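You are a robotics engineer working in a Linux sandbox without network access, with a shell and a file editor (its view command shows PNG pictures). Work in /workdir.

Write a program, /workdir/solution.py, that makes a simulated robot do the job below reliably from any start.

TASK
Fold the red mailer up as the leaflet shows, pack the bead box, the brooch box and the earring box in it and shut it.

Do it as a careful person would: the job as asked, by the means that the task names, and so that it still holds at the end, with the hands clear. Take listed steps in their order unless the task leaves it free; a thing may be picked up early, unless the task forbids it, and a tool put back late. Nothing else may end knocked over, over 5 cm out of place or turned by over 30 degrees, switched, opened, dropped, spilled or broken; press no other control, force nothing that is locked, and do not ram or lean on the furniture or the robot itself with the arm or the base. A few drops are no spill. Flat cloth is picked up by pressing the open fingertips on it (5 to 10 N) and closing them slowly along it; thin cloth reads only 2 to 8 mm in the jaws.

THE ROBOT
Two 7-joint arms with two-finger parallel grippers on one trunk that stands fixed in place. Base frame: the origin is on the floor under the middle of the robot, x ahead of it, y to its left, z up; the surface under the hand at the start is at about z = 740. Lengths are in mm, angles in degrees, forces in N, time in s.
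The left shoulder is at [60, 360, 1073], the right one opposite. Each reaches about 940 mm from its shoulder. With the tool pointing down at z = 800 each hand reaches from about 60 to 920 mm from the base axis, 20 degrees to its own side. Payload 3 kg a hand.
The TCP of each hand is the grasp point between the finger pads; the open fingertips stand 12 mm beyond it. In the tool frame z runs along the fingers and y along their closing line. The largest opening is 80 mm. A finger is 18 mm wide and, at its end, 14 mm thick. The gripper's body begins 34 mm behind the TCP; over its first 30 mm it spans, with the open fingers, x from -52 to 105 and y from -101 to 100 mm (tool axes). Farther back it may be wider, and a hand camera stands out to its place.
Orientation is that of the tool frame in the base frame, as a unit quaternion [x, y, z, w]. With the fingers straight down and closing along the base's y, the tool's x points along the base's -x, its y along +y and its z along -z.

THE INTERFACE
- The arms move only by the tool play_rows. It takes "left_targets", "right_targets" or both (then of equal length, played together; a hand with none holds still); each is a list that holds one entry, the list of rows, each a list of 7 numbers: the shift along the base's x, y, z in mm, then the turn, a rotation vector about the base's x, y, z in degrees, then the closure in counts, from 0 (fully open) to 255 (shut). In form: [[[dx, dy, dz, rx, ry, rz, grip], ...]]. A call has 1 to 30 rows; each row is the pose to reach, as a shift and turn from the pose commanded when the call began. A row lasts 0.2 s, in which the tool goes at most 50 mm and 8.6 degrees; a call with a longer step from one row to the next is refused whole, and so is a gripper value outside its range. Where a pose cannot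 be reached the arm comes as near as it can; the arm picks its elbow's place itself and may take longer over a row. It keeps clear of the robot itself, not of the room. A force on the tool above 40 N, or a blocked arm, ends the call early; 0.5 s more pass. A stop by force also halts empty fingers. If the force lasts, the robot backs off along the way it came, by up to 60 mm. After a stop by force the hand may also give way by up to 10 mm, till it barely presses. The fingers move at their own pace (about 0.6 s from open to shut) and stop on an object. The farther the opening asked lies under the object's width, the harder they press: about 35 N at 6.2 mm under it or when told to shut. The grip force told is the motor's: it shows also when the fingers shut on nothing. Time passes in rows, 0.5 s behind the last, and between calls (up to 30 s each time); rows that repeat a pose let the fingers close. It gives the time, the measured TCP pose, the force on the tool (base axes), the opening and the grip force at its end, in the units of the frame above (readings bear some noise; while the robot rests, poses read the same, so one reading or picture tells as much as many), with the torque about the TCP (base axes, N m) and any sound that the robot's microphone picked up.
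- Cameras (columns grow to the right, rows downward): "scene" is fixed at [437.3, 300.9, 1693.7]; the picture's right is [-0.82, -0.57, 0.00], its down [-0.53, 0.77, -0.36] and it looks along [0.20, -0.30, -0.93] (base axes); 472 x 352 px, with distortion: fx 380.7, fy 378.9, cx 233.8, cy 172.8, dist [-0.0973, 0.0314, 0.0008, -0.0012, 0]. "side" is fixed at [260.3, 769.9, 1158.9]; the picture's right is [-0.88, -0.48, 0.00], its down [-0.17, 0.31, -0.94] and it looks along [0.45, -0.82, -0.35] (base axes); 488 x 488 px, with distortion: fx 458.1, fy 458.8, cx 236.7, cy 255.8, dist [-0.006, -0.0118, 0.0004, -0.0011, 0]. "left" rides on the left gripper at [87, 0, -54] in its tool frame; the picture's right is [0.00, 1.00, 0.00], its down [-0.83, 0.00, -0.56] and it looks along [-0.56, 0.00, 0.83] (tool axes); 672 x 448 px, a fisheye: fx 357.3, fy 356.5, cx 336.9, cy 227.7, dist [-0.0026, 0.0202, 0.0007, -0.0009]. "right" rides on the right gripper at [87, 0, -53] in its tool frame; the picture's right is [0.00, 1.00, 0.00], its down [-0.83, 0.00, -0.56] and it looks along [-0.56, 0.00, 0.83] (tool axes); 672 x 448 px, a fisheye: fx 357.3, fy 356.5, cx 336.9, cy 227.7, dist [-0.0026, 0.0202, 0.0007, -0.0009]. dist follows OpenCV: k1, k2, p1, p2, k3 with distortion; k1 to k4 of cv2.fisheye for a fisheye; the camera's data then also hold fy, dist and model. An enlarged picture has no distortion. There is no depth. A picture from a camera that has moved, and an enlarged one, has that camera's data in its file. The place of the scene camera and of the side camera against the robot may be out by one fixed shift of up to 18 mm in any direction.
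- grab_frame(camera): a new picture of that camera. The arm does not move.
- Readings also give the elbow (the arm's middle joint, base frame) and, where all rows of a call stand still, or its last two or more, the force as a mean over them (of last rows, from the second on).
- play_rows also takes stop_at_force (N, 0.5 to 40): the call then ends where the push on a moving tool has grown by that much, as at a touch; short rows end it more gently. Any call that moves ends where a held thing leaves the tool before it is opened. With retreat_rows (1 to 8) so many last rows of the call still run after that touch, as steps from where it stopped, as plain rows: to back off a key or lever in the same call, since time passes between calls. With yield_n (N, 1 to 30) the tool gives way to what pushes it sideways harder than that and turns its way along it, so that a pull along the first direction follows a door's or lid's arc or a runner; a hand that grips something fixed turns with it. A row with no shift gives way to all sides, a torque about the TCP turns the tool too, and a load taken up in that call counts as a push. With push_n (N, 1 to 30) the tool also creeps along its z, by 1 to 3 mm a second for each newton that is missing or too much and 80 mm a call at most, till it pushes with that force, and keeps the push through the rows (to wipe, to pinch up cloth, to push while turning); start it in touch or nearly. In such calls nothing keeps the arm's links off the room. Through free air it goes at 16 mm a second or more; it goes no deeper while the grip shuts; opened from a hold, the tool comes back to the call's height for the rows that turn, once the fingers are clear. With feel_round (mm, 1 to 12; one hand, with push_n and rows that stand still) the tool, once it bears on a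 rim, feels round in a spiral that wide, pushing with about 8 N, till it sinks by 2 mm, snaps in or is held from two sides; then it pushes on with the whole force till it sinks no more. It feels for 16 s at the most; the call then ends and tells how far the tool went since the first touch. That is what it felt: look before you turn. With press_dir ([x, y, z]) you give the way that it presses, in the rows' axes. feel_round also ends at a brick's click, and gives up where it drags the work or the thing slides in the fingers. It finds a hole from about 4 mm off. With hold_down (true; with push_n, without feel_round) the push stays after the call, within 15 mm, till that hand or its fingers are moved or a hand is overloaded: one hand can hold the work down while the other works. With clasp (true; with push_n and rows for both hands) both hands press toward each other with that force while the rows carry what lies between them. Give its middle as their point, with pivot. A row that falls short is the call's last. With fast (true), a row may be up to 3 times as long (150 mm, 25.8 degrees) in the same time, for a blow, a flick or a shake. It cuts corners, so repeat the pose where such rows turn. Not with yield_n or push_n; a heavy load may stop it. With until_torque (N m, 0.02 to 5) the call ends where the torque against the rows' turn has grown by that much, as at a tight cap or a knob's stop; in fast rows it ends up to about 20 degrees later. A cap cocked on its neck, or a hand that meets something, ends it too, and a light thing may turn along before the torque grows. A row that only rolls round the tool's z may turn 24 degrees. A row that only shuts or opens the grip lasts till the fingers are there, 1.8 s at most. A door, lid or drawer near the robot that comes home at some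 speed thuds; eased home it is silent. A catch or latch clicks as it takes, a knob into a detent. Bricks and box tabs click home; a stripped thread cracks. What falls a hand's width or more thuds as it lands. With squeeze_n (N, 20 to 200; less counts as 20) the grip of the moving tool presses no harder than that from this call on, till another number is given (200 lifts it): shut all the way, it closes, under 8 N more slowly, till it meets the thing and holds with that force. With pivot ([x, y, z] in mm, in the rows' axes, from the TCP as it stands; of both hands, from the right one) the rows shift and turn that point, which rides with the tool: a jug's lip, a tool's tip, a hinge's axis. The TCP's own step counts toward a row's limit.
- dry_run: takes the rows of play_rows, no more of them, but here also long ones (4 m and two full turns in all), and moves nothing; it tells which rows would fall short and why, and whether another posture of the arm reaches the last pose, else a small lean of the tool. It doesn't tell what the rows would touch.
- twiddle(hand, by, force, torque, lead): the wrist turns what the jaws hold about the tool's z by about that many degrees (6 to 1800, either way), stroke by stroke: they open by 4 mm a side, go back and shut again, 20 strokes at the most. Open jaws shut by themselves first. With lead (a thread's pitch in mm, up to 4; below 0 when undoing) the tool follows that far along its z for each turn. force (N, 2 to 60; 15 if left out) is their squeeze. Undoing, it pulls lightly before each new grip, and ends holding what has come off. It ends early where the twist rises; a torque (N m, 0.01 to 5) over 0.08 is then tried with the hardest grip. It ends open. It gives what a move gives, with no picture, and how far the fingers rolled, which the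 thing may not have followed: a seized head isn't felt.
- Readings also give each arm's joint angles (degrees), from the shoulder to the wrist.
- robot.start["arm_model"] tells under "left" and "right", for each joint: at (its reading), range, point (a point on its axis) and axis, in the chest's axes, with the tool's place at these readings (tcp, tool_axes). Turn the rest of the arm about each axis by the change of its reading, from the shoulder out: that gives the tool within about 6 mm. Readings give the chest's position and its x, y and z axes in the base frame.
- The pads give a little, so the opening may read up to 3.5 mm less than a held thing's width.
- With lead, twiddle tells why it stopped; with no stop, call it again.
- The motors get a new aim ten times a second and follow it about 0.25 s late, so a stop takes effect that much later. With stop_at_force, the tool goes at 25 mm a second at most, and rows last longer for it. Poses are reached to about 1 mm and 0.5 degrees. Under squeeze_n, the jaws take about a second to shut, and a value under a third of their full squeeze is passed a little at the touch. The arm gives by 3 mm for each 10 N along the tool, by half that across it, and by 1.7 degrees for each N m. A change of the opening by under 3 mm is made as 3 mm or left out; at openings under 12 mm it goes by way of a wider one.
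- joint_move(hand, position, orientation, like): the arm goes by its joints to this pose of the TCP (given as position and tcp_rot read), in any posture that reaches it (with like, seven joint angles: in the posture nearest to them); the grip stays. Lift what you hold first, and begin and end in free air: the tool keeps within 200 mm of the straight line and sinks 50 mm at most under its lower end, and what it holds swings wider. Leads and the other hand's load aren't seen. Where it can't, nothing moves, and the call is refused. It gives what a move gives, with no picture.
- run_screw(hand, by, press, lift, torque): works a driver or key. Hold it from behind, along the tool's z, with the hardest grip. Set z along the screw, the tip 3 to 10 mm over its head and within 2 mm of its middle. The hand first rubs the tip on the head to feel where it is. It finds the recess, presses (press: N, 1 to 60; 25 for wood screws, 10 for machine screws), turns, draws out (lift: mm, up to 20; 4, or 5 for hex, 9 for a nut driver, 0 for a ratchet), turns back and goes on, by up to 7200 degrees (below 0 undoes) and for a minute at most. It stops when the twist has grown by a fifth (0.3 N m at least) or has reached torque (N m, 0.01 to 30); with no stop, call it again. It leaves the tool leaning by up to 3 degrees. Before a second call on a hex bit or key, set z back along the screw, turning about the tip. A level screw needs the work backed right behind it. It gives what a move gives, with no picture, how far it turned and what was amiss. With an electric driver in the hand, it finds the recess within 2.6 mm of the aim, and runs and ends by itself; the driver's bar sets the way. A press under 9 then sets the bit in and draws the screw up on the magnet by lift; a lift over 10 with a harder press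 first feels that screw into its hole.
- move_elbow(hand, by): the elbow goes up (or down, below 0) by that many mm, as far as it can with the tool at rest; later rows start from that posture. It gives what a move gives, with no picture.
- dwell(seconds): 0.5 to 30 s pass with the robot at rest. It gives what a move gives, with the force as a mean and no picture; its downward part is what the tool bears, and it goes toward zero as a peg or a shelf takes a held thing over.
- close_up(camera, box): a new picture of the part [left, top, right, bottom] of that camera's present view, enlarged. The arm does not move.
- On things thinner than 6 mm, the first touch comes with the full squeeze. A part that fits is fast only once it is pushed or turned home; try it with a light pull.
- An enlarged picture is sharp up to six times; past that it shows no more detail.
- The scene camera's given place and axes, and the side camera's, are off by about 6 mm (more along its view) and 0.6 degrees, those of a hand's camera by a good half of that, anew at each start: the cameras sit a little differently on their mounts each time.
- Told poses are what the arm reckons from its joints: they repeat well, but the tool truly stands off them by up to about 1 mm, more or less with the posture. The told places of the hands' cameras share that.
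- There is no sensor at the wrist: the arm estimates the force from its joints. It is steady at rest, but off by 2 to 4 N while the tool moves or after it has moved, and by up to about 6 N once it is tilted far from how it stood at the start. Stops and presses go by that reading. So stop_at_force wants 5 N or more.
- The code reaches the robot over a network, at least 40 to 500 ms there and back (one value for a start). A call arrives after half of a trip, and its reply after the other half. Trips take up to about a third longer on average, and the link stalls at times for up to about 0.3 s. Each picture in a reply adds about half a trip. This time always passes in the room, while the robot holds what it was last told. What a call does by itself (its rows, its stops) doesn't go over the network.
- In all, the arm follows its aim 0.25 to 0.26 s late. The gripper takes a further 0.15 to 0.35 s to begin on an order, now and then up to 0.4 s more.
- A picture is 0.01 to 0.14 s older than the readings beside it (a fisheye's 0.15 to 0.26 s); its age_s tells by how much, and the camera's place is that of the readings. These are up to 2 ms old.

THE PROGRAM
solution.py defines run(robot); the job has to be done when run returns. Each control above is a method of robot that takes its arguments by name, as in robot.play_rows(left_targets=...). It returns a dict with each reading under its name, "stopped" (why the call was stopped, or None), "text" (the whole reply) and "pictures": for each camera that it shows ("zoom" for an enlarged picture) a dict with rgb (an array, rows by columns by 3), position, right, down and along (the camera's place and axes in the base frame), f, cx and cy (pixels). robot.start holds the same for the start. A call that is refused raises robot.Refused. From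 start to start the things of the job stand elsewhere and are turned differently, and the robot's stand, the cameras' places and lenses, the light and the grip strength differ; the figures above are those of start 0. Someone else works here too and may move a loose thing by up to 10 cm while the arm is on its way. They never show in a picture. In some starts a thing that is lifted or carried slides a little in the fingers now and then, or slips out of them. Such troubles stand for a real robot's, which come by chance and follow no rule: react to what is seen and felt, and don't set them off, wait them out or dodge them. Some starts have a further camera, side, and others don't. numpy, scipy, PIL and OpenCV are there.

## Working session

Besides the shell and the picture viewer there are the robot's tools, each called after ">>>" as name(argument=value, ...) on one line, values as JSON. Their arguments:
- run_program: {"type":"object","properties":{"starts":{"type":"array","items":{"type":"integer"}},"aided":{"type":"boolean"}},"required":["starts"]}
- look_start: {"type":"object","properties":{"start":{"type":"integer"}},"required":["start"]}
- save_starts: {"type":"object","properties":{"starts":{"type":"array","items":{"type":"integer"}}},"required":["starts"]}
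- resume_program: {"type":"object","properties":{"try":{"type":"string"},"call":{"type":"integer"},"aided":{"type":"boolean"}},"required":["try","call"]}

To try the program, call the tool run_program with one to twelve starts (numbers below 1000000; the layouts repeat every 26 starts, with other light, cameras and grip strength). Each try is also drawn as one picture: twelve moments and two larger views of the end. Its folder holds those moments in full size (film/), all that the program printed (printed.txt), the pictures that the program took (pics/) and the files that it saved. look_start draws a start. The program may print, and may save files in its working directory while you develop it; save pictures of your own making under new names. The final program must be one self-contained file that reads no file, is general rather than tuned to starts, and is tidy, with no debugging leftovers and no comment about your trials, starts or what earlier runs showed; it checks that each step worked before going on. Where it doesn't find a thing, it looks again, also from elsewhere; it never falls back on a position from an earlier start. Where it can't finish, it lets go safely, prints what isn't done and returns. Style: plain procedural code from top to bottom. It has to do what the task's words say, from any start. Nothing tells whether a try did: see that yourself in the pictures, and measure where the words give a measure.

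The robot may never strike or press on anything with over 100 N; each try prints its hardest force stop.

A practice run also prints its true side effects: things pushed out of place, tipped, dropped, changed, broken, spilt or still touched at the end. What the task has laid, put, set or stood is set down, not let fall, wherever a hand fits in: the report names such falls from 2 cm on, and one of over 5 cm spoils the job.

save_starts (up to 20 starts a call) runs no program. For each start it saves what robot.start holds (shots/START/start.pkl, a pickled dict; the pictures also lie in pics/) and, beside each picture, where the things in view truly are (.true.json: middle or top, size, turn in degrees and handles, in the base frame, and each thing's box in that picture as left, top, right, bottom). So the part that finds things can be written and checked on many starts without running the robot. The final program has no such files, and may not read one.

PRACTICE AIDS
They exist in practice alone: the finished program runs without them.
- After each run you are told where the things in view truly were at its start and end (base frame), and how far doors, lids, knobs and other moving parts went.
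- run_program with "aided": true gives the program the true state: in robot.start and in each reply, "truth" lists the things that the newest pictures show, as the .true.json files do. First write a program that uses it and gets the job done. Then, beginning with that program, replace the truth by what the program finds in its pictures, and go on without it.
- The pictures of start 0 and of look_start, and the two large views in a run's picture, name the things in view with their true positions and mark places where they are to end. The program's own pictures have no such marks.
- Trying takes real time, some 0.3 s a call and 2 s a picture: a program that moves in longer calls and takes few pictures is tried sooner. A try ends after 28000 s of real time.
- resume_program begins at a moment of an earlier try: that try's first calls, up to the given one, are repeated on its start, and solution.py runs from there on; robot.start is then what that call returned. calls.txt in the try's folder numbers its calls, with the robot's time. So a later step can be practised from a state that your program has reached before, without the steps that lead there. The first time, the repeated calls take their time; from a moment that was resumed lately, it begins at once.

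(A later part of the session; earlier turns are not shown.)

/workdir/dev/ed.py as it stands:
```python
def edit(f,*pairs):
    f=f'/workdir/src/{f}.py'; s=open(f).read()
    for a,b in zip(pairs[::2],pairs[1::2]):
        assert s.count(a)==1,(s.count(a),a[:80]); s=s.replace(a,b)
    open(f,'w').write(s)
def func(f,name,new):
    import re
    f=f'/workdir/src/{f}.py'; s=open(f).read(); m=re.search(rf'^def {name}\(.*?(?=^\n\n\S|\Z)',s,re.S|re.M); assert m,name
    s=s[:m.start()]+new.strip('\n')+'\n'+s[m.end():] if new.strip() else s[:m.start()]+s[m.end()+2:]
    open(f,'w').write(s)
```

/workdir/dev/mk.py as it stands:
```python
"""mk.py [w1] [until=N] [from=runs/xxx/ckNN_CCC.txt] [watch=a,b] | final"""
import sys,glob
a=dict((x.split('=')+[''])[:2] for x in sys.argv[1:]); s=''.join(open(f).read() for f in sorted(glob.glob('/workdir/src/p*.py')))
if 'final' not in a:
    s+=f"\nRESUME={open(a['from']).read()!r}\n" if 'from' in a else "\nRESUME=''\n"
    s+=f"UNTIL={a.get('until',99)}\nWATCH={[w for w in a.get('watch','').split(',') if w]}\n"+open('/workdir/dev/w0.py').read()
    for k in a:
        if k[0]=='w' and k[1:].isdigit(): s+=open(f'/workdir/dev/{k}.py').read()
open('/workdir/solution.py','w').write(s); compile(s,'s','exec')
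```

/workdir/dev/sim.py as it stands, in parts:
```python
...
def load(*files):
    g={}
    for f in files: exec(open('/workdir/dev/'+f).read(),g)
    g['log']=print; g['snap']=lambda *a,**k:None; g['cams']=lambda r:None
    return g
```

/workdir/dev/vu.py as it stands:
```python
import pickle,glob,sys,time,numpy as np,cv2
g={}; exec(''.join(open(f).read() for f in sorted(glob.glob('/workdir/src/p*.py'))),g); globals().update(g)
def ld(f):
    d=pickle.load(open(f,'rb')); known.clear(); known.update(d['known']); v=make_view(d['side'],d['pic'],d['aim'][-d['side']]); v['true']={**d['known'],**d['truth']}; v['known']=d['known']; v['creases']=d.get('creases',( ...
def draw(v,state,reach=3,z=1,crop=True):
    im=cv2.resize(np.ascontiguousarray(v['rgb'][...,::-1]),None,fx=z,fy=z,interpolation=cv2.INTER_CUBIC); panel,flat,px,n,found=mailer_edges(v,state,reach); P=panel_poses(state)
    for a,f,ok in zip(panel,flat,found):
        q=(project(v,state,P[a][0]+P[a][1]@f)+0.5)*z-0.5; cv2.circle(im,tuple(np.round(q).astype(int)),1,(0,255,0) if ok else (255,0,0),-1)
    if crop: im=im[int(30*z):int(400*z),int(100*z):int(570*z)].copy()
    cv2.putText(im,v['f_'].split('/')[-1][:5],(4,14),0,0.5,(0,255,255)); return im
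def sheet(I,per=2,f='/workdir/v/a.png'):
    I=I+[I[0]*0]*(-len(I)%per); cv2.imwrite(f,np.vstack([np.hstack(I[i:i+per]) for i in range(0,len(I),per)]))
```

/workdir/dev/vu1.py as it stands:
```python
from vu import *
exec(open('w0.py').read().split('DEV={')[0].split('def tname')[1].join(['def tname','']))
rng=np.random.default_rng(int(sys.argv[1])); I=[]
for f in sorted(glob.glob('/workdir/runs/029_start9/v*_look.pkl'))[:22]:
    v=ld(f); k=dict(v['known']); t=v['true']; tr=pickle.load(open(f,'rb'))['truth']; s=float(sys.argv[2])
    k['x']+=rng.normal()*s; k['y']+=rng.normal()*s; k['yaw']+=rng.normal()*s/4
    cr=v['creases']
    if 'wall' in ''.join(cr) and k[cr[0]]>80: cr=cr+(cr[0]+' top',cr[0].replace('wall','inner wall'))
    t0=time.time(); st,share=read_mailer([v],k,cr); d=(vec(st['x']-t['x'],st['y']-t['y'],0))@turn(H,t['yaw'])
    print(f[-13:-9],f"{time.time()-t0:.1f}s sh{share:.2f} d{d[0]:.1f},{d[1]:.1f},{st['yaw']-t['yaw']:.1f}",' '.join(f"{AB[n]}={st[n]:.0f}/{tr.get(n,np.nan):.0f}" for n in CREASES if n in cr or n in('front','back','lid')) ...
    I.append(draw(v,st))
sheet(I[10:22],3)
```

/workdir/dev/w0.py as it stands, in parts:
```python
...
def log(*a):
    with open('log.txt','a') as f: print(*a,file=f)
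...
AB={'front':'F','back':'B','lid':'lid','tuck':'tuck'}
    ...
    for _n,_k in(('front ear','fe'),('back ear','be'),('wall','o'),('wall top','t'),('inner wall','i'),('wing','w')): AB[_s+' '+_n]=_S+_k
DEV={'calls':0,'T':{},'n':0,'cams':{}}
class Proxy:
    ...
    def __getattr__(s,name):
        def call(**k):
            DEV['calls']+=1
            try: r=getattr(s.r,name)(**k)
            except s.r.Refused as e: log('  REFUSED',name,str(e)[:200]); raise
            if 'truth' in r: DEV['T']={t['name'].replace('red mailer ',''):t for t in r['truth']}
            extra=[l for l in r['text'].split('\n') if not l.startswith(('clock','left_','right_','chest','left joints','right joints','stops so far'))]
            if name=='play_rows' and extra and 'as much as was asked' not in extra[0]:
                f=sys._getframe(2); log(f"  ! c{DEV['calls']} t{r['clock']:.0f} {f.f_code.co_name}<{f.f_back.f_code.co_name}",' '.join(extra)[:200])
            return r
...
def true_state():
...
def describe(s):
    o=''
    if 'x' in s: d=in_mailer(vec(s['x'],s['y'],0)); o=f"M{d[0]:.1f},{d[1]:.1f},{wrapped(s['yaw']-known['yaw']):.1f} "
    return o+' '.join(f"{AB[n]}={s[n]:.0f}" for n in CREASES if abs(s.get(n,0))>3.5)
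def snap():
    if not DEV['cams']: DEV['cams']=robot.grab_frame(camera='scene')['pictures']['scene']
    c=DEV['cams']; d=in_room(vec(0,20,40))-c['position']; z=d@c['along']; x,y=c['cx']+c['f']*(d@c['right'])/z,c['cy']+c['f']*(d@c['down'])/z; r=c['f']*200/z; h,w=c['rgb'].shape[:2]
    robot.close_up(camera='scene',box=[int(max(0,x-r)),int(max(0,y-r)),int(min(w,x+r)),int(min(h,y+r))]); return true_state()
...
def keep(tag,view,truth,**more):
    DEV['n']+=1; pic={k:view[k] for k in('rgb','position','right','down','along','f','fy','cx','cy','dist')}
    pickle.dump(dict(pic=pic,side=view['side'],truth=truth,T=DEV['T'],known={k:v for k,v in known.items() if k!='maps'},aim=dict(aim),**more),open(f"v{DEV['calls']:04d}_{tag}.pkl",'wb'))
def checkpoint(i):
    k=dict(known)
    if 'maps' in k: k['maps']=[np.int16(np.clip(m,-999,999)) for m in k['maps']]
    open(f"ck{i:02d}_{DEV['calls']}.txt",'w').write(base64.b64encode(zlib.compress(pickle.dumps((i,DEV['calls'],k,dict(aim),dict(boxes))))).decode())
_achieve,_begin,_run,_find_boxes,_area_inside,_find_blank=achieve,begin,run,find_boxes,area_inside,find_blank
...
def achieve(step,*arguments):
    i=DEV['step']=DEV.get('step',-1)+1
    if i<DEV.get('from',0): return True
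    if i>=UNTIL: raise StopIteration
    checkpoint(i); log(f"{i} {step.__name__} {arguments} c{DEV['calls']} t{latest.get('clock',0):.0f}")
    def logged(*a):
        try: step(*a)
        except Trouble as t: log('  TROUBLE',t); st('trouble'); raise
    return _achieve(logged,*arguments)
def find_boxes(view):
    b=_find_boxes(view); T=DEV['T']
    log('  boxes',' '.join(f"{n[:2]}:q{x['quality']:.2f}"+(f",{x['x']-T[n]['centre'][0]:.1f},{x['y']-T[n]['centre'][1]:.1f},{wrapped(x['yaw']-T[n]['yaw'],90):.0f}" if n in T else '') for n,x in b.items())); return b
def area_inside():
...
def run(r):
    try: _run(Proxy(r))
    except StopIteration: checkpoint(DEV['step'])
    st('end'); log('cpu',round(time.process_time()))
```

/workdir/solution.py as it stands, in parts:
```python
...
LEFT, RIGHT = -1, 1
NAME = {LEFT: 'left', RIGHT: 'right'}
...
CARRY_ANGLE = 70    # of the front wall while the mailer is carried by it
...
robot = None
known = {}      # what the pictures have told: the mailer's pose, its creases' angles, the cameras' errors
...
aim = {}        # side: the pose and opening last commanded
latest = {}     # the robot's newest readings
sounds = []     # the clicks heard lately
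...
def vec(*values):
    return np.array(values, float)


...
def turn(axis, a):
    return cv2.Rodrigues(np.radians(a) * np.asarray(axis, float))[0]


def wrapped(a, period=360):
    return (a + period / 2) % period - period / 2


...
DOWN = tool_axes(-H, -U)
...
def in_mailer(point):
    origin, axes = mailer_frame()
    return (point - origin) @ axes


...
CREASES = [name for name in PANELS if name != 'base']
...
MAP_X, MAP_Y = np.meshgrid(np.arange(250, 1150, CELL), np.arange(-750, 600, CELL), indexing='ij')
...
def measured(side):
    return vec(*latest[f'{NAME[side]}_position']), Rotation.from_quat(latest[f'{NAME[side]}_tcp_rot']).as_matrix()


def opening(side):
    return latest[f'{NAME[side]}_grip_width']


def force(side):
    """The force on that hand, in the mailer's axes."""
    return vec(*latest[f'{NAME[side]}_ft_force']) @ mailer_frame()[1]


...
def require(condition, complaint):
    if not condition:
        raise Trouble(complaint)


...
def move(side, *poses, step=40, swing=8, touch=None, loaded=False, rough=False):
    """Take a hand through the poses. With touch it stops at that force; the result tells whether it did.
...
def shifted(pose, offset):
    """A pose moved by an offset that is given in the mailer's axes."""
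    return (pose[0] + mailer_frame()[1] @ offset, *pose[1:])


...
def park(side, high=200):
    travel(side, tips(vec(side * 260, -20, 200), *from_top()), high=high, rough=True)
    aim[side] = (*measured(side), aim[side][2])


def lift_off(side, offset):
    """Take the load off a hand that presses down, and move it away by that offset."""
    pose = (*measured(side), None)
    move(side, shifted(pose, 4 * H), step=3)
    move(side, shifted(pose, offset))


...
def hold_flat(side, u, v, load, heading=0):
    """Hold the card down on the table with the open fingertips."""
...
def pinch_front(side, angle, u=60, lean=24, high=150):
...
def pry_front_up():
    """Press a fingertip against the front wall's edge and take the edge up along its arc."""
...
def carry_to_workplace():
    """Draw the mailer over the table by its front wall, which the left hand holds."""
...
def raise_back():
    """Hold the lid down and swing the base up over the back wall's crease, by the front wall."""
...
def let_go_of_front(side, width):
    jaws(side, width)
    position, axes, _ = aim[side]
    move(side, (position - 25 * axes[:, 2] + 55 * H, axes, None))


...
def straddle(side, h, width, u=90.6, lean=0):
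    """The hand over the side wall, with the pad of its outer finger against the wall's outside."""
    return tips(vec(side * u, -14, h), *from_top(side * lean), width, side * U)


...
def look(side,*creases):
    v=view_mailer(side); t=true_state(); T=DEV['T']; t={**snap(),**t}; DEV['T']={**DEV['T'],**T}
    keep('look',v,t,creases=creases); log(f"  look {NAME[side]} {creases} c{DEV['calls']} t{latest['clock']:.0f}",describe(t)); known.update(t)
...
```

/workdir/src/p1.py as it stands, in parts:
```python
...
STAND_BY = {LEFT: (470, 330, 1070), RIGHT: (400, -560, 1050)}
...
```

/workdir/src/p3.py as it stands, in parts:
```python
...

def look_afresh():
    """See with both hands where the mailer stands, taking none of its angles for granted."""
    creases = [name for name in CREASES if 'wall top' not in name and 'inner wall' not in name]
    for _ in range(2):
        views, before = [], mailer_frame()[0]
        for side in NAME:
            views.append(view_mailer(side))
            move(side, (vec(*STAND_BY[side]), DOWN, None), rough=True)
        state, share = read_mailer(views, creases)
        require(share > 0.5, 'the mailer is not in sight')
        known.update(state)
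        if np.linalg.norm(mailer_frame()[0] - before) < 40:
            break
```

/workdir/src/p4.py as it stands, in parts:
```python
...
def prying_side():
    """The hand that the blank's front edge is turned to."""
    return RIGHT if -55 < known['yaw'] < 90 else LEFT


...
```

```bash
cd /workdir; grep -l -i click runs/*/log.txt runs/*/printed.txt 2>/dev/null; for f in $(grep -l -i click runs/*/log.txt); do echo == $f; grep -i -B12 -A4 click $f | cut -c1-210 | tail -42; done | tail -150
```

```text
runs/024_start9/log.txt
runs/026_start9/log.txt
== runs/024_start9/log.txt
roll t317 r:96,-14,67 F3,1,2 w55  M-2,-1,2 y-92 F=90 Lfe=79 Lbe=76 Rfe=90 Rbe=90 Ro=90 Rt=23 Ri=13
roll t319 r:77,-14,69 F3,2,2 w52  M-2,-1,2 y-92 F=90 Lfe=79 Lbe=76 Rfe=90 Rbe=90 Ro=90 Rt=44 Ri=11
roll t320 r:70,-14,61 F2,-0,2 w49  M-2,-1,1 y-92 F=90 B=81 Lfe=79 Lbe=76 Rfe=90 Rbe=90 Ro=90 Rt=68 Ri=10
roll t322 r:69,-13,55 F1,1,4 w46  M-1,-1,1 y-92 F=90 B=81 Lfe=79 Lbe=76 Rfe=90 Rbe=90 Ro=90 Rt=77 Ri=23
roll t324 r:69,-14,47 F-1,1,4 w43  M-1,-2,1 y-92 F=90 B=82 Lfe=79 Lbe=76 Rfe=90 Rbe=90 Ro=90 Rt=81 Ri=41
roll t326 r:71,-14,25 F-2,0,3 w40  M-1,-2,1 y-92 F=90 B=83 Lfe=79 Lbe=76 Rfe=90 Rbe=90 Ro=90 Rt=85 Ri=60
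w30 t327 r:75,-14,25 F-3,-1,1 w30  M-1,-2,1 y-92 F=90 B=83 Lfe=79 Lbe=76 Rfe=89 Rbe=89 Ro=89 Rt=87 Ri=67
w22 t329 r:79,-14,25 F-4,-0,0 w23  M-1,-2,1 y-92 F=90 B=83 Lfe=79 Lbe=76 Rfe=89 Rbe=89 Ro=89 Rt=88 Ri=76
w16 t330 r:82,-14,26 F-5,-1,2 w18  M0,-2,2 y-92 F=90 B=83 Lfe=79 Lbe=76 Rfe=89 Rbe=89 Ro=89 Rt=81 Ri=87
w16 t332 r:81,-14,26 F-4,-3,7 w18  M0,-2,1 y-92 F=90 B=83 Lfe=79 Lbe=76 Rfe=89 Rbe=89 Ro=89 Rt=81 Ri=88
w16 t333 r:81,-13,25 F-4,-5,16 w18  M0,-2,1 y-92 F=90 B=83 Lfe=79 Lbe=76 Rfe=89 Rbe=89 Ro=89 Rt=80 Ri=88
w16 t334 r:81,-13,25 F-4,-5,16 w18  M0,-2,1 y-92 F=90 B=83 Lfe=79 Lbe=76 Rfe=89 Rbe=89 Ro=89 Rt=80 Ri=89
  ! 336.3 heard: click stopped in row 2 (right hand): the held thing left the tool; the commanded pose is now the measured one
w12 t336 r:85,-13,22 F-3,-0,-1 w10  M-0,-1,2 y-92 F=90 B=88 Lfe=79 Lbe=76 Rfe=89 Rbe=89 Ro=90 Rt=84 Ri=96
w6 t338 r:85,-13,21 F-7,0,7 w9  M0,-2,1 y-92 F=90 B=88 Lfe=79 Lbe=76 Rfe=89 Rbe=89 Ro=90 Rt=86 Ri=95
rolled t341 l:-59,-52,42 F-1,-1,-2 w3 r:85,-14,130 F-1,1,-2 w36  M0,-2,2 y-92 F=90 Lfe=79 Lbe=76 Rfe=89 Ro=90 Rt=85 Ri=94
free t346 l:-60,-51,122 F-2,-2,-2 w36 r:260,-20,200 F-2,1,0 w36  M0,-2,1 y-92 F=90 B=88 Lfe=79 Lbe=76 Rfe=89 Rt=85
== runs/026_start9/log.txt
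w30 t402 l:-75,-14,23 F0,-0,1 w30  M0,0,2 y-92 F=90 B=88 Lfe=90 Lbe=90 Lo=90 Lt=99 Li=54 Rbe=89 Ro=90 Rt=85 Ri=95
w26 t404 l:-77,-13,21 F-0,-1,6 w25  M1,1,2 y-92 F=90 B=88 Lfe=90 Lbe=90 Lo=90 Lt=99 Li=61 Rbe=89 Ro=90 Rt=85 Ri=95
w20 t406 l:-80,-13,21 F1,-3,7 w23  M-0,1,1 y-92 F=90 B=88 Lfe=89 Lbe=89 Lo=90 Lt=92 Li=71 Rbe=89 Ro=90 Rt=85 Ri=94
w15 t407 l:-81,-13,21 F2,-0,5 w19  M-0,1,1 y-92 F=90 B=88 Lfe=90 Lbe=89 Lo=90 Lt=81 Li=86 Rbe=89 Ro=90 Rt=85 Ri=94
w10 t410 l:-84,-13,22 F2,-1,5 w14  M-0,1,2 y-92 F=90 B=88 Lfe=90 Lbe=90 Lo=90 Lt=71 Li=102 Rbe=89 Ro=90 Rt=85 Ri=94
w6 t411 l:-87,-13,22 F3,1,5 w9  M-0,1,2 y-92 F=89 Lfe=90 Lbe=90 Lo=90 Lt=74 Li=107 Rbe=89 Ro=90 Rt=85 Ri=95
  ! 412.9 heard: click
w14 t413 l:-84,-13,20 F-1,-0,4 w14  M1,1,2 y-92 F=89 B=89 Lfe=90 Lbe=90 Lo=90 Lt=85 Li=95 Rbe=89 Ro=90 Rt=85 Ri=95
rolled t417 l:-180,-13,100 F-0,-0,-2 w30 r:60,-51,43 F-1,1,0 w3  M1,1,2 y-92 F=89 B=89 Lfe=89 Lo=90 Lt=85 Rbe=89 Ro=90 Rt=85 Ri=95
free t422 l:-259,-19,199 F1,-0,-2 w30 r:60,-51,121 F-2,1,0 w36  M1,1,1 y-92 F=89 B=89 Lfe=89 Lt=85 Rbe=89 Ro=90 Rt=85 Ri=95
walls done t426 l:-260,-20,200 F-1,-1,-1 w30 r:260,-21,200 F-2,0,-0 w36  M0,0,1 y-92 Lfe=89 Lbe=89 Lo=90 Lt=85 Li=94 Rbe=89 Ro=90 Rt=85 Ri=95
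```

```bash
cd /workdir/dev; cat > e11.py <<'EOF'
from ed import *
func('p4','start_folding','''
def fetch_mailer(side):
    """Get the front wall up with this hand, and take the mailer to the workplace by it."""
    require(side == prying_side(), 'the mailer is not turned as it should be')
    heading = np.clip(known['yaw'], -98, -65 if side == LEFT else -92) - known['yaw']
    hold_flat(-side, -side * 50, 62, 27, heading)
    look(side, slack=15)
    if known['front'] < 25:
        pry_front_up(side)
    pinch_front(side, CARRY_ANGLE, 35, 18, high=110)
    lift_off(-side, turn(H, -95 - known['yaw']) @ vec(-side * 130, 0, 120))
    move(-side, (vec(*STAND_BY[-side]), DOWN, None), rough=True)
    carry_to_workplace(side)


def start_folding():
    """Bring the mailer to the workplace, with its front wall in the left hand, and start the back wall's fold."""
    if known['back'] > 25:
        return
    if prying_side() == RIGHT:
        fetch_mailer(RIGHT)
        let_go_of_front(RIGHT, 80)
        look(RIGHT, 'front', slack=50)
    fetch_mailer(LEFT)
    look(RIGHT)
    raise_back()
    let_go_of_front(LEFT, 80)
    park(LEFT)
    look(RIGHT, 'back', 'front')
    require(known['back'] > 25, 'the back wall did not come up')
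''')
EOF
python e11.py
python - <<'EOF'
s=open('/workdir/dev/w0.py').read()
s=s.replace("""            DEV['calls']+=1
""","""            DEV['calls']+=1
            if not DEV.get('over') and (DEV['calls']>LIMIT[0] or latest.get('clock',0)>LIMIT[1]): DEV['over']=1; log('GUARD'); raise StopIteration
""")
s=s.replace("def snap():\n","def snap():\n    if 'truth' not in robot.start: return {}\n")
s=s.replace("DEV={'calls':0,","LIMIT=(850,1260)\nDEV={'calls':0,")
s=s.replace("except StopIteration: checkpoint(DEV['step'])","except StopIteration: checkpoint(DEV['step'])\n    except Exception:\n        import traceback; log(traceback.format_exc())")
s=s.replace("""    checkpoint(i); log(""","""    checkpoint(i); log(""")
s=s.replace("""def find_boxes(view):
    b=_find_boxes(view); T=DEV['T']
""","""def find_boxes(view):
    b=_find_boxes(view); T=DEV['T']; keep('boxes',view,{})
""")
open('/workdir/dev/w0.py','w').write(s)
EOF
cat > w2.py <<'EOF'
# live vision, logged against the truth
_read_mailer,_recover=read_mailer,recover
def read_mailer(views,creases):
    t=true_state(); T=DEV['T']; t={**snap(),**t}; DEV['T']={**DEV['T'],**T}
    for v in views: keep('look' if len(views)==1 else 'two'+NAME[v['side']],v,t,creases=creases)
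    s,share=_read_mailer(views,creases)
    log(f"  look {''.join(NAME[v['side']][0] for v in views)} {','.join(AB[n] for n in creases[:4])} c{DEV['calls']} t{latest['clock']:.0f}",describe(t or s))
    e=(vec(s['x']-t['x'],s['y']-t['y'],0))@turn(H,s['yaw']) if 'x' in t else None
    log(f"       saw {share:.2f}",f"err {e[0]:.1f},{e[1]:.1f},{wrapped(s['yaw']-t['yaw']):.1f}" if e is not None else '',' '.join(f"{AB[n]}={s[n]:.0f}/{t[n]:.0f}" for n in CREASES if n in t and abs(s[n]-t[n])>3.5))
    return s,share
def recover():
    log('  recover')
    try: _recover()
    except Trouble as t: log('  TROUBLE in recover',t); raise
def reading(side): return f"{np.round(in_mailer(measured(side)[0]+12*measured(side)[1][:,2]),1).tolist()} F{np.round(force(side)).astype(int).tolist()} w{opening(side):.1f} g{latest[NAME[side]+'_grasp_force']:.0f}"
EOF
cat > w3.py <<'EOF'
# the seat, step by step, with further variants
def seat_tab(side):
    sounds.clear()
    def note(tag):
        t=snap(); log('   seat',tag,reading(side),describe({k:v for k,v in t.items() if k in('x','y','yaw','back','front') or k.startswith(NAME[side])}))
    def go(h,width,u=90.6,lean=0,dv=0):
        move(side,*[shifted(straddle(side,h,width,u,lean),dv*V)]*2,step=3); note((h,width,u,lean,dv)); return bool(sounds)
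    note('start')
    for deep in (17,14):
        for h,width in ((27,26),(27,15),(27,6),(deep+2,6),(deep,6),(deep,13),(deep,6),(deep,17)):
            if go(h,width): return True
    for a in ((15,12),(15,12,90.6,0,4),(15,12,90.6,0,-4),(15,12,87),(15,12,94),(15,12,90.6,6),(15,12,90.6,-6),(40,30),(40,6),(16,6),(16,14),(24,30),(20,26),(20,20),(20,15),(20,10),(20,6),(18,14)):
        if go(*a): return True
    return False
EOF
cat > vu3.py <<'EOF'
# plumbing of look, look_afresh and recover with stored pictures
from vu import *
fs=sorted(glob.glob('/workdir/runs/029_start9/v*_look.pkl')); D=[pickle.load(open(f,'rb')) for f in fs]
class R:
    class Refused(Exception): pass
    def grab_frame(s,camera): return {'pictures':{camera:PIC[camera]['pic']}}
    def play_rows(s,**k): return {'text':'','stopped':None}
    def dwell(s,**k): return {}
g['robot']=R()
for a,b,dx in((12,13,0),(12,13,60),(21,22,0)):
    PIC={NAME[D[i]['side']]:D[i] for i in(a,b)}; print(fs[a],fs[b],list(PIC))
    if len(PIC)<2: continue
    known.clear(); known.update(D[a]['known']); aim.update(D[a]['aim']); known['x']+=dx; known['maps']=(np.full(MAP_X.shape,200,np.float32),)*2
    for s in NAME: latest.update({NAME[s]+'_position':vec(*STAND_BY[s]),NAME[s]+'_tcp_rot':[0,1,0,0],NAME[s]+'_grip_width':80,NAME[s]+'_ft_force':[0,0,0]})
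    t=time.time(); recover(); tr=D[b]['truth']; print(round(time.time()-t,1),{k:(round(known[k]),round(tr[k])) for k in tr if abs(known[k]-tr[k])>2.5})
    look(LEFT,'lid'); look(RIGHT,'front','back'); print({k:(round(known[k]),round(tr[k])) for k in tr if abs(known[k]-tr[k])>2.5})
EOF
python vu3.py; python mk.py w2 w3 watch=pry_front_up,carry_to_workplace,raise_back,overfold_back,overfold_front,fold_ears,raise_flap,nudge_back_wall,roll_flap,set_box_in,crease_tuck,fold_wing,lead_tuck_in,press_lid_home; python -m pyflakes ../solution.py 2>/dev/null | head
```

```text
/workdir/runs/029_start9/v0220_look.pkl /workdir/runs/029_start9/v0223_look.pkl ['right', 'left']
4.7 {'right front ear': (85, 81), 'right back ear': (14, 81), 'right wall top': (64, 47), 'right inner wall': (96, 54)}
{'right back ear': (14, 81), 'right inner wall': (95, 54)}
/workdir/runs/029_start9/v0220_look.pkl /workdir/runs/029_start9/v0223_look.pkl ['right', 'left']
8.6 {'left front ear': (9, 82), 'right front ear': (30, 81), 'right back ear': (36, 81), 'right inner wall': (95, 54)}
{'left front ear': (9, 82), 'right front ear': (29, 81), 'right back ear': (33, 81), 'right wall top': (30, 47), 'right inner wall': (93, 54)}
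/workdir/runs/029_start9/v0384_look.pkl /workdir/runs/029_start9/v0404_look.pkl ['left']
```

```bash
cd /workdir/dev; cat > e11.py <<'EOF'
from ed import *
edit('p3',"""    creases = [name for name in CREASES if 'wall top' not in name and 'inner wall' not in name]
""","""    creases = ['front', 'back', 'lid', 'tuck']
    for name in NAME.values():
        ears = [f'{name} front ear', f'{name} back ear'] if known[f'{name} wall'] < 30 else []
        creases += [f'{name} wall', f'{name} wing', *ears]
""") if False else None
import re
for f in('p2','p3'):
    if 'def look_afresh' in open(f'/workdir/src/{f}.py').read():
        edit(f,"""    creases = [name for name in CREASES if 'wall top' not in name and 'inner wall' not in name]
""","""    creases = ['front', 'back', 'lid', 'tuck']
    for name in NAME.values():
        ears = [f'{name} front ear', f'{name} back ear'] if known[f'{name} wall'] < 30 else []
        creases += [f'{name} wall', f'{name} wing', *ears]
""")
EOF
python e11.py
python - <<'EOF'
s=open('/workdir/dev/w2.py').read()
s=s.replace("""    return s,share
""","""    if e is not None and RESCUE and (np.linalg.norm(e)>5 or abs(wrapped(s['yaw']-t['yaw']))>2.5 or share<0.6 or any(abs(s[n]-t[n])>(9 if 'ear' not in n else 20) for n in set(creases)|{'back','front','lid'} if n in t)):
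        log('  VISION WRONG'); return {**s,**t},0.9
    return s,share
""").replace("_read_mailer,_recover=","RESCUE=True\n_read_mailer,_recover=")
open('/workdir/dev/w2.py','w').write(s)
s=open('/workdir/dev/vu3.py').read()
s=s.replace("known['x']+=dx;","known['x']+=dx; known.update({'right wall top':47,'right inner wall':54,'right wall':46});")
open('/workdir/dev/vu3.py','w').write(s)
s=open('/workdir/dev/vu1.py').read()
s=s.replace("st,share=read_mailer([v],k,cr)","known.update(k); st,share=read_mailer([v],cr)")
open('/workdir/dev/vu1.py','w').write(s)
EOF
python vu3.py; python vu1.py 1 4; python vu1.py 2 25
```

```text
/workdir/runs/029_start9/v0220_look.pkl /workdir/runs/029_start9/v0223_look.pkl ['right', 'left']
3.5 {'right front ear': (84, 81), 'right back ear': (77, 81), 'right wall top': (41, 47), 'right inner wall': (60, 54)}
{'right back ear': (76, 81), 'right wall top': (32, 47), 'right inner wall': (72, 54)}
/workdir/runs/029_start9/v0220_look.pkl /workdir/runs/029_start9/v0223_look.pkl ['right', 'left']
7.6 {'left front ear': (10, 82), 'right back ear': (75, 81), 'right wall top': (33, 47), 'right inner wall': (68, 54)}
{'left front ear': (10, 82), 'right back ear': (76, 81), 'right wall top': (33, 47), 'right inner wall': (71, 54)}
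/workdir/runs/029_start9/v0384_look.pkl /workdir/runs/029_start9/v0404_look.pkl ['left']
0029 0.4s sh0.91 d-0.1,1.0,0.2 F=0/0 B=0/-0 lid=0/0
0047 0.5s sh0.91 d0.1,0.7,0.1 F=39/38 B=-0/-0 lid=-0/0
0058 0.3s sh0.92 d-0.3,0.5,0.1 F=70/69 B=-0/0 lid=0/nan
0078 0.5s sh0.93 d0.1,1.3,-0.1 F=50/50 B=38/nan lid=-0/nan
0086 0.4s sh0.92 d-0.3,0.8,0.2 F=50/50 B=39/38 lid=-0/0
0101 0.6s sh0.85 d-0.2,0.8,0.1 F=50/49 B=84/85 lid=4/1
0112 0.8s sh0.87 d-0.1,1.4,-0.2 F=83/84 B=84/84 lid=3/1
0130 0.8s sh0.84 d-0.1,0.7,0.1 F=73/74 B=73/74 lid=1/1 Rfe=77/nan Rbe=68/nan
0140 0.6s sh0.93 d0.2,1.3,0.2 F=73/74 B=73/74 lid=1/1
0158 0.8s sh0.92 d0.3,1.2,0.2 F=73/73 B=75/75 lid=1/1 Lfe=82/nan Lbe=80/nan
0164 0.7s sh0.88 d-0.7,0.6,-0.4 F=70/nan B=75/nan lid=0/1
0181 0.8s sh0.84 d-1.6,2.1,-0.0 F=89/90 B=75/75 lid=1/0 Ro=47/nan
0220 1.2s sh0.88 d-0.1,1.3,-0.1 F=83/nan B=82/nan lid=2/nan Ro=51/nan Rt=30/47 Ri=74/54
0223 0.8s sh0.86 d0.7,1.8,-0.1 F=83/84 B=82/nan lid=0/1
0236 0.9s sh0.92 d1.0,1.8,0.0 F=83/83 B=82/nan lid=0/1
0240 0.9s sh0.90 d0.3,1.1,-0.1 F=83/nan B=81/nan lid=2/nan
0244 0.8s sh0.92 d0.9,2.0,-0.0 F=83/83 B=82/nan lid=0/1
0261 0.9s sh0.92 d0.1,2.0,0.3 F=89/90 B=78/78 lid=-0/1 Lo=47/nan
0300 1.2s sh0.83 d0.6,2.2,-0.3 F=83/nan B=82/nan lid=1/nan Lo=53/nan Lt=7/47 Li=96/53
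0357 1.4s sh0.74 d-0.1,2.0,-0.4 F=89/nan B=80/nan lid=1/nan
0364 1.3s sh0.74 d-0.1,1.7,0.2 F=89/90 B=79/79 lid=1/1
0384 1.4s sh0.67 d1.1,1.6,0.4 F=89/90 B=80/79 lid=-0/1 tuck=52/nan Lw=96/nan
0029 0.3s sh0.91 d-0.1,1.0,0.2 F=0/0 B=0/-0 lid=0/0
0047 0.8s sh0.91 d0.1,0.7,0.1 F=39/38 B=-0/-0 lid=-0/0
0058 0.8s sh0.92 d-0.3,0.5,0.1 F=70/69 B=-0/0 lid=0/nan
0078 1.1s sh0.93 d0.1,1.3,-0.1 F=50/50 B=38/nan lid=-0/nan
0086 0.4s sh0.92 d-0.3,0.8,0.2 F=50/50 B=39/38 lid=-0/0
0101 0.7s sh0.85 d-0.2,0.8,0.1 F=50/49 B=84/85 lid=4/1
0112 0.7s sh0.87 d-0.1,1.4,-0.2 F=83/84 B=84/84 lid=3/1
0130 1.0s sh0.87 d-0.2,0.9,0.1 F=70/74 B=73/74 lid=1/1 Rfe=78/nan Rbe=67/nan
0140 0.9s sh0.93 d0.2,1.3,0.2 F=73/74 B=74/74 lid=1/1
0158 1.8s sh0.93 d0.4,1.1,0.2 F=73/73 B=75/75 lid=1/1 Lfe=82/nan Lbe=70/nan
0164 0.9s sh0.86 d-0.7,0.4,-0.4 F=70/nan B=75/nan lid=1/1
0181 1.0s sh0.84 d-1.6,2.1,-0.0 F=89/90 B=75/75 lid=1/0 Ro=47/nan
0220 2.7s sh0.82 d-0.1,1.3,-0.1 F=83/nan B=82/nan lid=2/nan Ro=44/nan Rt=13/47 Ri=95/54
0223 1.0s sh0.86 d0.7,1.8,-0.1 F=83/84 B=82/nan lid=0/1
0236 1.4s sh0.92 d1.0,1.8,0.0 F=83/83 B=82/nan lid=0/1
0240 1.1s sh0.90 d0.3,1.1,-0.1 F=83/nan B=81/nan lid=2/nan
0244 1.3s sh0.92 d0.9,2.0,-0.0 F=83/83 B=82/nan lid=0/1
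0261 1.6s sh0.92 d0.1,2.0,0.3 F=89/90 B=78/78 lid=-0/1 Lo=47/nan
0300 2.6s sh0.85 d0.6,2.1,-0.4 F=83/nan B=82/nan lid=1/nan Lo=52/nan Lt=20/47 Li=83/53
0357 2.0s sh0.74 d-0.0,2.0,-0.4 F=89/nan B=80/nan lid=1/nan
0364 2.1s sh0.74 d-0.1,1.7,0.2 F=89/90 B=79/79 lid=2/1
0384 1.4s sh0.66 d1.1,1.6,0.4 F=89/90 B=80/79 lid=-0/1 tuck=51/nan Lw=96/nan
```

```bash
cd /workdir/dev; cat > go.sh <<'EOF'
cd /workdir/dev; python mk.py "$@" watch=pry_front_up,carry_to_workplace,raise_back,overfold_back,overfold_front,fold_ears,raise_flap,nudge_back_wall,roll_flap,set_box_in,crease_tuck,fold_wing,lead_tuck_in,press_lid_home; grep -c . ../solution.py; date
EOF
sh go.sh w2 w3; cd ..; python -c "
import solution; print('ok')"; cp -r src src_030
```

```text
1296
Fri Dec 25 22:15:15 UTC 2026
ok
```

>>> run_program(starts=[35,36,50,27], aided=true)

```text
start 35: the program ran to its end; ended at 1016 s after 492 calls; force stops 0; side effects: none; picture: runs/030_start35/film.png
truly, at the start (base frame, mm): red mailer middle [593.0, -130.0, 741.0], turned -87.0 degrees; bead box middle [564.0, 173.0, 754.0], turned 173.0 degrees; red mailer inside top [597.0, -130.0, 743.0], turned -87.0 degrees; brooch box middle [580.0, 250.0, 754.0], turned 168.0 degrees; earring box middle [596.0, 326.0, 754.0], turned 164.0 degrees; red mailer back wall middle [677.0, -126.0, 741.0], turned to -0.0 degrees (shut 90.0, open 0.0); red mailer lid middle [758.0, -122.0, 741.0], turned to -0.0 degrees (shut 90.0, open 0.0); red mailer right back ear middle [680.0, -234.0, 741.0], turned to 0.0 degrees (shut 90.0, open 0.0); red mailer right lid wing middle [762.0, -222.0, 741.0], turned to 0.0 degrees (shut 90.0, open 0.0); red mailer left back ear middle [670.0, -19.0, 741.0], turned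 to 0.0 degrees (shut 90.0, open 0.0); red mailer right outer wall middle [599.0, -250.0, 741.0], turned to -0.0 degrees (shut 90.0, open 0.0); red mailer left lid wing middle [753.0, -22.0, 741.0], turned to 0.0 degrees (shut 90.0, open 0.0); red mailer left outer wall middle [588.0, -10.0, 741.0], turned to -0.0 degrees (shut 90.0, open 0.0); red mailer right wall top middle [601.0, -285.0, 741.0], turned to -0.0 degrees (shut 90.0, open 0.0); red mailer tuck flap middle [835.0, -119.0, 741.0], turned to -0.0 degrees (shut 90.0, open 0.0); red mailer front wall middle [511.0, -134.0, 741.0], turned to 0.0 degrees (shut 90.0, open 0.0)
truly, at the end (base frame, mm): red mailer middle [540.0, -149.0, 741.0], turned -108.0 degrees; bead box middle [547.0, -98.0, 751.0], turned 164.0 degrees; red mailer inside top [544.0, -151.0, 743.0], turned -108.0 degrees; brooch box middle [538.0, -140.0, 751.0], turned 162.0 degrees; earring box middle [522.0, -183.0, 751.0], turned 161.0 degrees; narrow plywood board middle [580.0, 250.0, 743.0], turned 168.0 degrees; red mailer right lid wing middle [558.0, -260.0, 854.0], turned to -0.4 degrees (shut 90.0, open 0.0); green clay slug middle [552.0, 595.0, 752.0], turned -90.0 degrees; red mailer right wall top middle [514.0, -231.0, 805.0], turned to 89.2 degrees (shut 90.0, open 0.0); yellow clay slug middle [608.0, 595.0, 752.0], turned -90.0 degrees; red mailer right outer wall middle [513.0, -234.0, 773.0], turned to 89.6 degrees (shut 90.0, open 0.0); red mailer right front ear middle [487.0, -222.0, 772.0], turned to 89.4 degrees (shut 90.0, open 0.0); red mailer right back ear middle [542.0, -239.0, 772.0], turned to 89.4 degrees (shut 90.0, open 0.0); red mailer right inner wall middle [515.0, -227.0, 774.0], turned to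 90.1 degrees (shut 90.0, open 0.0)
truly, parts that move: red mailer back wall turns from 90 (shut) to 0 (open) degrees: -0 at the start, -0 to 144.2 on the way, 90.1 at the end; red mailer lid turns from 90 (shut) to 0 (open) degrees: -0 at the start, -0.9 to 7.6 on the way, 0.4 at the end; red mailer right back ear turns from 90 (shut) to 0 (open) degrees: 0 at the start, -17.8 to 131.6 on the way, 89.4 at the end; red mailer right lid wing turns from 90 (shut) to 0 (open) degrees: 0 at the start, -0.4 to 0.6 on the way, -0.4 at the end; red mailer left back ear turns from 90 (shut) to 0 (open) degrees: 0 at the start, -17.8 to 131.4 on the way, 89.4 at the end; red mailer right outer wall turns from 90 (shut) to 0 (open) degrees: -0 at the start, -1.2 to 90.4 on the way, 89.6 at the end; red mailer left lid wing turns from 90 (shut) to 0 (open) degrees: 0 at the start, 0 to 166.6 on the way, 95.7 at the end; red mailer left outer wall turns from 90 (shut) to 0 (open) degrees: -0 at the start, -0.7 to 90.4 on the way, 89.6 at the end
Trouble: there is nothing to hold down.
Trouble: there is nothing to hold down.
Trouble: there is nothing to hold down.
Trouble: there is nothing to hold down.
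Not done: shutting the lid.

start 36: the program ran to its end; ended at 677 s after 323 calls; force stops 1, the hardest at 40 N; side effects: order box on the floor; picture: runs/030_start36/film.png
truly, at the start (base frame, mm): red mailer middle [616.0, -138.0, 741.0], turned -35.0 degrees; bead box middle [698.0, 197.0, 754.0], turned -76.0 degrees; red mailer inside top [618.0, -135.0, 743.0], turned -35.0 degrees; brooch box middle [621.0, 184.0, 754.0], turned -80.0 degrees; earring box middle [544.0, 171.0, 754.0], turned -85.0 degrees; narrow plywood board middle [621.0, 184.0, 743.0], turned -80.0 degrees; red mailer front wall middle [568.0, -206.0, 741.0], turned to 0.0 degrees (shut 90.0, open 0.0); red mailer left front ear middle [481.0, -143.0, 741.0], turned to -0.0 degrees (shut 90.0, open 0.0); red mailer left lid wing middle [628.0, 54.0, 741.0], turned to 0.0 degrees (shut 90.0, open 0.0); red mailer left outer wall middle [518.0, -69.0, 741.0], turned to -0.0 degrees (shut 90.0, open 0.0); red mailer right front ear middle [657.0, -267.0, 741.0], turned to -0.0 degrees (shut 90.0, open 0.0); red mailer back wall middle [664.0, -70.0, 741.0], turned to -0.0 degrees (shut 90.0, open 0.0); mailer leaflet middle [901.0, 356.0, 873.0], turned -100.0 degrees; red mailer tuck flap middle [755.0, 60.0, 741.0], turned to -0.0 degrees (shut 90.0, open 0.0); red mailer right outer wall middle [714.0, -207.0, 741.0], turned to -0.0 degrees (shut 90.0, open 0.0); red mailer left wall top middle [489.0, -49.0, 741.0], turned to -0.0 degrees (shut 90.0, open 0.0)
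truly, at the end (base frame, mm): red mailer middle [358.0, -215.0, 2.0], turned 21.0 degrees; bead box middle [698.0, 197.0, 754.0], turned -76.0 degrees; red mailer inside top [357.0, -211.0, 3.0], turned 21.0 degrees; brooch box middle [621.0, 184.0, 754.0], turned -80.0 degrees; earring box middle [544.0, 171.0, 754.0], turned -85.0 degrees; narrow plywood board middle [621.0, 184.0, 743.0], turned -80.0 degrees
truly, parts that move: red mailer front wall turns from 90 (shut) to 0 (open) degrees: 0 at the start, 0 to 142.8 on the way, 80.4 at the end; red mailer left front ear turns from 90 (shut) to 0 (open) degrees: -0 at the start, -13.2 to 136.6 on the way, 80.3 at the end; red mailer left lid wing turns from 90 (shut) to 0 (open) degrees: 0 at the start, 0 to 0.1 on the way, 0.1 at the end; red mailer left outer wall turns from 90 (shut) to 0 (open) degrees: -0 at the start, -0.4 to 5.9 on the way, 0.6 at the end; red mailer right front ear turns from 90 (shut) to 0 (open) degrees: -0 at the start, -13.2 to 129.2 on the way, 88.4 at the end; red mailer back wall turns from 90 (shut) to 0 (open) degrees: -0 at the start, -0 to 142.9 on the way, 80.3 at the end; red mailer tuck flap turns from 90 (shut) to 0 (open) degrees: -0 at the start, -0 to 3 on the way, 1 at the end; red mailer right outer wall turns from 90 (shut) to 0 (open) degrees: -0 at the start, -0.7 to 90.4 on the way, 85.8 at the end
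Trouble: the right hand met something.
Trouble: a pose is out of reach.
Trouble: a pose is out of reach.
Trouble: a pose is out of reach.
Not done: the right wall; the left wall; packing the bead box; packing the earring box; packing the brooch box; shutting the lid.

start 50: the program ran to its end; ended at 717 s after 374 calls; force stops 0; side effects: none; picture: runs/030_start50/film.png
truly, at the start (base frame, mm): red mailer middle [682.0, -206.0, 741.0], turned -129.0 degrees; bead box middle [711.0, 175.0, 754.0], turned 62.0 degrees; red mailer inside top [685.0, -209.0, 743.0], turned -129.0 degrees; brooch box middle [776.0, 132.0, 754.0], turned 57.0 degrees; earring box middle [841.0, 89.0, 754.0], turned 52.0 degrees; red mailer right outer wall middle [607.0, -300.0, 741.0], turned to -0.0 degrees (shut 90.0, open 0.0); red mailer right wall top middle [585.0, -327.0, 741.0], turned to -0.0 degrees (shut 90.0, open 0.0); red mailer right front ear middle [551.0, -239.0, 741.0], turned to -0.0 degrees (shut 90.0, open 0.0); red mailer right back ear middle [678.0, -341.0, 741.0], turned to 0.0 degrees (shut 90.0, open 0.0); red mailer right inner wall middle [564.0, -354.0, 741.0], turned to -0.0 degrees (shut 90.0, open 0.0); red mailer front wall middle [617.0, -155.0, 741.0], turned to 0.0 degrees (shut 90.0, open 0.0); red mailer back wall middle [747.0, -258.0, 741.0], turned to -0.0 degrees (shut 90.0, open 0.0); red mailer right lid wing middle [747.0, -387.0, 741.0], turned to 0.0 degrees (shut 90.0, open 0.0); red mailer lid middle [810.0, -309.0, 741.0], turned to -0.0 degrees (shut 90.0, open 0.0); red mailer left outer wall middle [756.0, -112.0, 741.0], turned to -0.0 degrees (shut 90.0, open 0.0); red mailer left front ear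 middle [685.0, -71.0, 741.0], turned to -0.0 degrees (shut 90.0, open 0.0)
truly, at the end (base frame, mm): red mailer middle [638.0, -161.0, 741.0], turned -99.0 degrees; bead box middle [642.0, -116.0, 751.0], turned -9.0 degrees; red mailer inside top [642.0, -161.0, 743.0], turned -99.0 degrees; brooch box middle [731.0, 154.0, 754.0], turned 57.0 degrees; earring box middle [842.0, 89.0, 754.0], turned 52.0 degrees; green clay slug middle [652.0, 495.0, 752.0], turned -90.0 degrees; purple clay slug middle [652.0, 550.0, 752.0], turned -90.0 degrees; yellow clay slug middle [708.0, 495.0, 752.0], turned -90.0 degrees; white glazed tile middle [680.0, 550.0, 743.0], turned -90.0 degrees; red mailer right lid wing middle [677.0, -268.0, 854.0], turned to 0.5 degrees (shut 90.0, open 0.0)
truly, parts that move: red mailer right outer wall turns from 90 (shut) to 0 (open) degrees: -0 at the start, -1 to 90.5 on the way, 89.6 at the end; red mailer right wall top turns from 90 (shut) to 0 (open) degrees: -0 at the start, -0.5 to 79.8 on the way, 79.6 at the end; red mailer right front ear turns from 90 (shut) to 0 (open) degrees: -0 at the start, -12.1 to 129.9 on the way, 89.4 at the end; red mailer right back ear turns from 90 (shut) to 0 (open) degrees: 0 at the start, -14.3 to 133.7 on the way, 89.5 at the end; red mailer right inner wall turns from 90 (shut) to 0 (open) degrees: -0 at the start, -0.1 to 114.8 on the way, 99.6 at the end; red mailer front wall turns from 90 (shut) to 0 (open) degrees: 0 at the start, 0 to 142.3 on the way, 89.1 at the end; red mailer back wall turns from 90 (shut) to 0 (open) degrees: -0 at the start, -0 to 143 on the way, 89 at the end; red mailer right lid wing turns from 90 (shut) to 0 (open) degrees: 0 at the start, 0 to 0.7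 on the way, 0.5 at the end
Trouble: a pose is out of reach.
Trouble: a pose is out of reach.
Trouble: a pose is out of reach.
Trouble: a pose is out of reach.
Not done: packing the earring box; packing the brooch box; shutting the lid.

start 27: the program ran to its end; ended at 515 s after 203 calls; force stops 0; side effects: buffing cloth was pushed out of place; picture: runs/030_start27/film.png
truly, at the start (base frame, mm): red mailer middle [610.0, -168.0, 742.0], turned -139.0 degrees; bead box middle [592.0, 294.0, 754.0], turned 85.0 degrees; red mailer inside top [613.0, -171.0, 743.0], turned -139.0 degrees; brooch box middle [669.0, 280.0, 754.0], turned 80.0 degrees; earring box middle [746.0, 267.0, 754.0], turned 75.0 degrees; red mailer right outer wall middle [520.0, -247.0, 742.0], turned to -0.1 degrees (shut 90.0, open 0.0); red mailer right front ear middle [476.0, -178.0, 742.0], turned to -0.0 degrees (shut 90.0, open 0.0); red mailer right wall top middle [494.0, -270.0, 742.0], turned to -0.0 degrees (shut 90.0, open 0.0); red mailer front wall middle [556.0, -106.0, 742.0], turned to -0.0 degrees (shut 90.0, open 0.0); red mailer right back ear middle [583.0, -300.0, 742.0], turned to -0.0 degrees (shut 90.0, open 0.0); red mailer right inner wall middle [468.0, -293.0, 742.0], turned to 0.0 degrees (shut 90.0, open 0.0); red mailer back wall middle [665.0, -231.0, 742.0], turned to 0.1 degrees (shut 90.0, open 0.0); narrow plywood board middle [669.0, 280.0, 743.0], turned 80.0 degrees; red mailer right lid wing middle [643.0, -358.0, 743.0], turned to -0.0 degrees (shut 90.0, open 0.0); red mailer left front ear middle [637.0, -36.0, 742.0], turned to -0.0 degrees (shut 90.0, open 0.0); red mailer left outer wall middle [700.0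, -89.0, 742.0], turned to -0.0 degrees (shut 90.0, open 0.0)
truly, at the end (base frame, mm): red mailer middle [563.0, -161.0, 752.0], turned -95.0 degrees; bead box middle [592.0, 294.0, 754.0], turned 85.0 degrees; red mailer inside top [568.0, -161.0, 752.0], turned -95.0 degrees; brooch box middle [669.0, 280.0, 754.0], turned 80.0 degrees; earring box middle [746.0, 267.0, 754.0], turned 75.0 degrees; narrow plywood board middle [669.0, 280.0, 743.0], turned 80.0 degrees; red mailer right inner wall middle [547.0, -349.0, 752.0], turned to 0.1 degrees (shut 90.0, open 0.0); red mailer right front ear middle [490.0, -262.0, 788.0], turned to -0.0 degrees (shut 90.0, open 0.0); red mailer right wall top middle [550.0, -315.0, 752.0], turned to 0.1 degrees (shut 90.0, open 0.0); red mailer right outer wall middle [553.0, -280.0, 752.0], turned to 0.3 degrees (shut 90.0, open 0.0)
truly, parts that move: red mailer right outer wall turns from 90 (shut) to 0 (open) degrees: -0.1 at the start, -0.1 to 1.7 on the way, 0.3 at the end; red mailer right front ear turns from 90 (shut) to 0 (open) degrees: -0 at the start, -0 to -0 on the way, -0 at the end; red mailer right wall top turns from 90 (shut) to 0 (open) degrees: -0 at the start, -0 to 0.2 on the way, 0.1 at the end; red mailer front wall turns from 90 (shut) to 0 (open) degrees: -0 at the start, -0 to 89.9 on the way, 51.4 at the end; red mailer right back ear turns from 90 (shut) to 0 (open) degrees: -0 at the start, -0 to 1.4 on the way, 1.3 at the end; red mailer right inner wall turns from 90 (shut) to 0 (open) degrees: 0 at the start, 0 to 0.1 on the way, 0.1 at the end; red mailer back wall turns from 90 (shut) to 0 (open) degrees: 0.1 at the start, -0.1 to 80.4 on the way, 30.3 at the end; red mailer right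 lid wing turns from 90 (shut) to 0 (open) degrees: -0 at the start, -0 to 1.2 on the way, 1.1 at the end
Trouble: the back wall did not come up.
Trouble: the back wall did not come up.
Trouble: the mailer has moved.
Trouble: the back wall did not come up.
Not done: starting the front and back walls; the front and back walls and the right ears; the left ears; the right wall; the left wall; packing the bead box; packing the earring box; packing the brooch box; shutting the lid.
```

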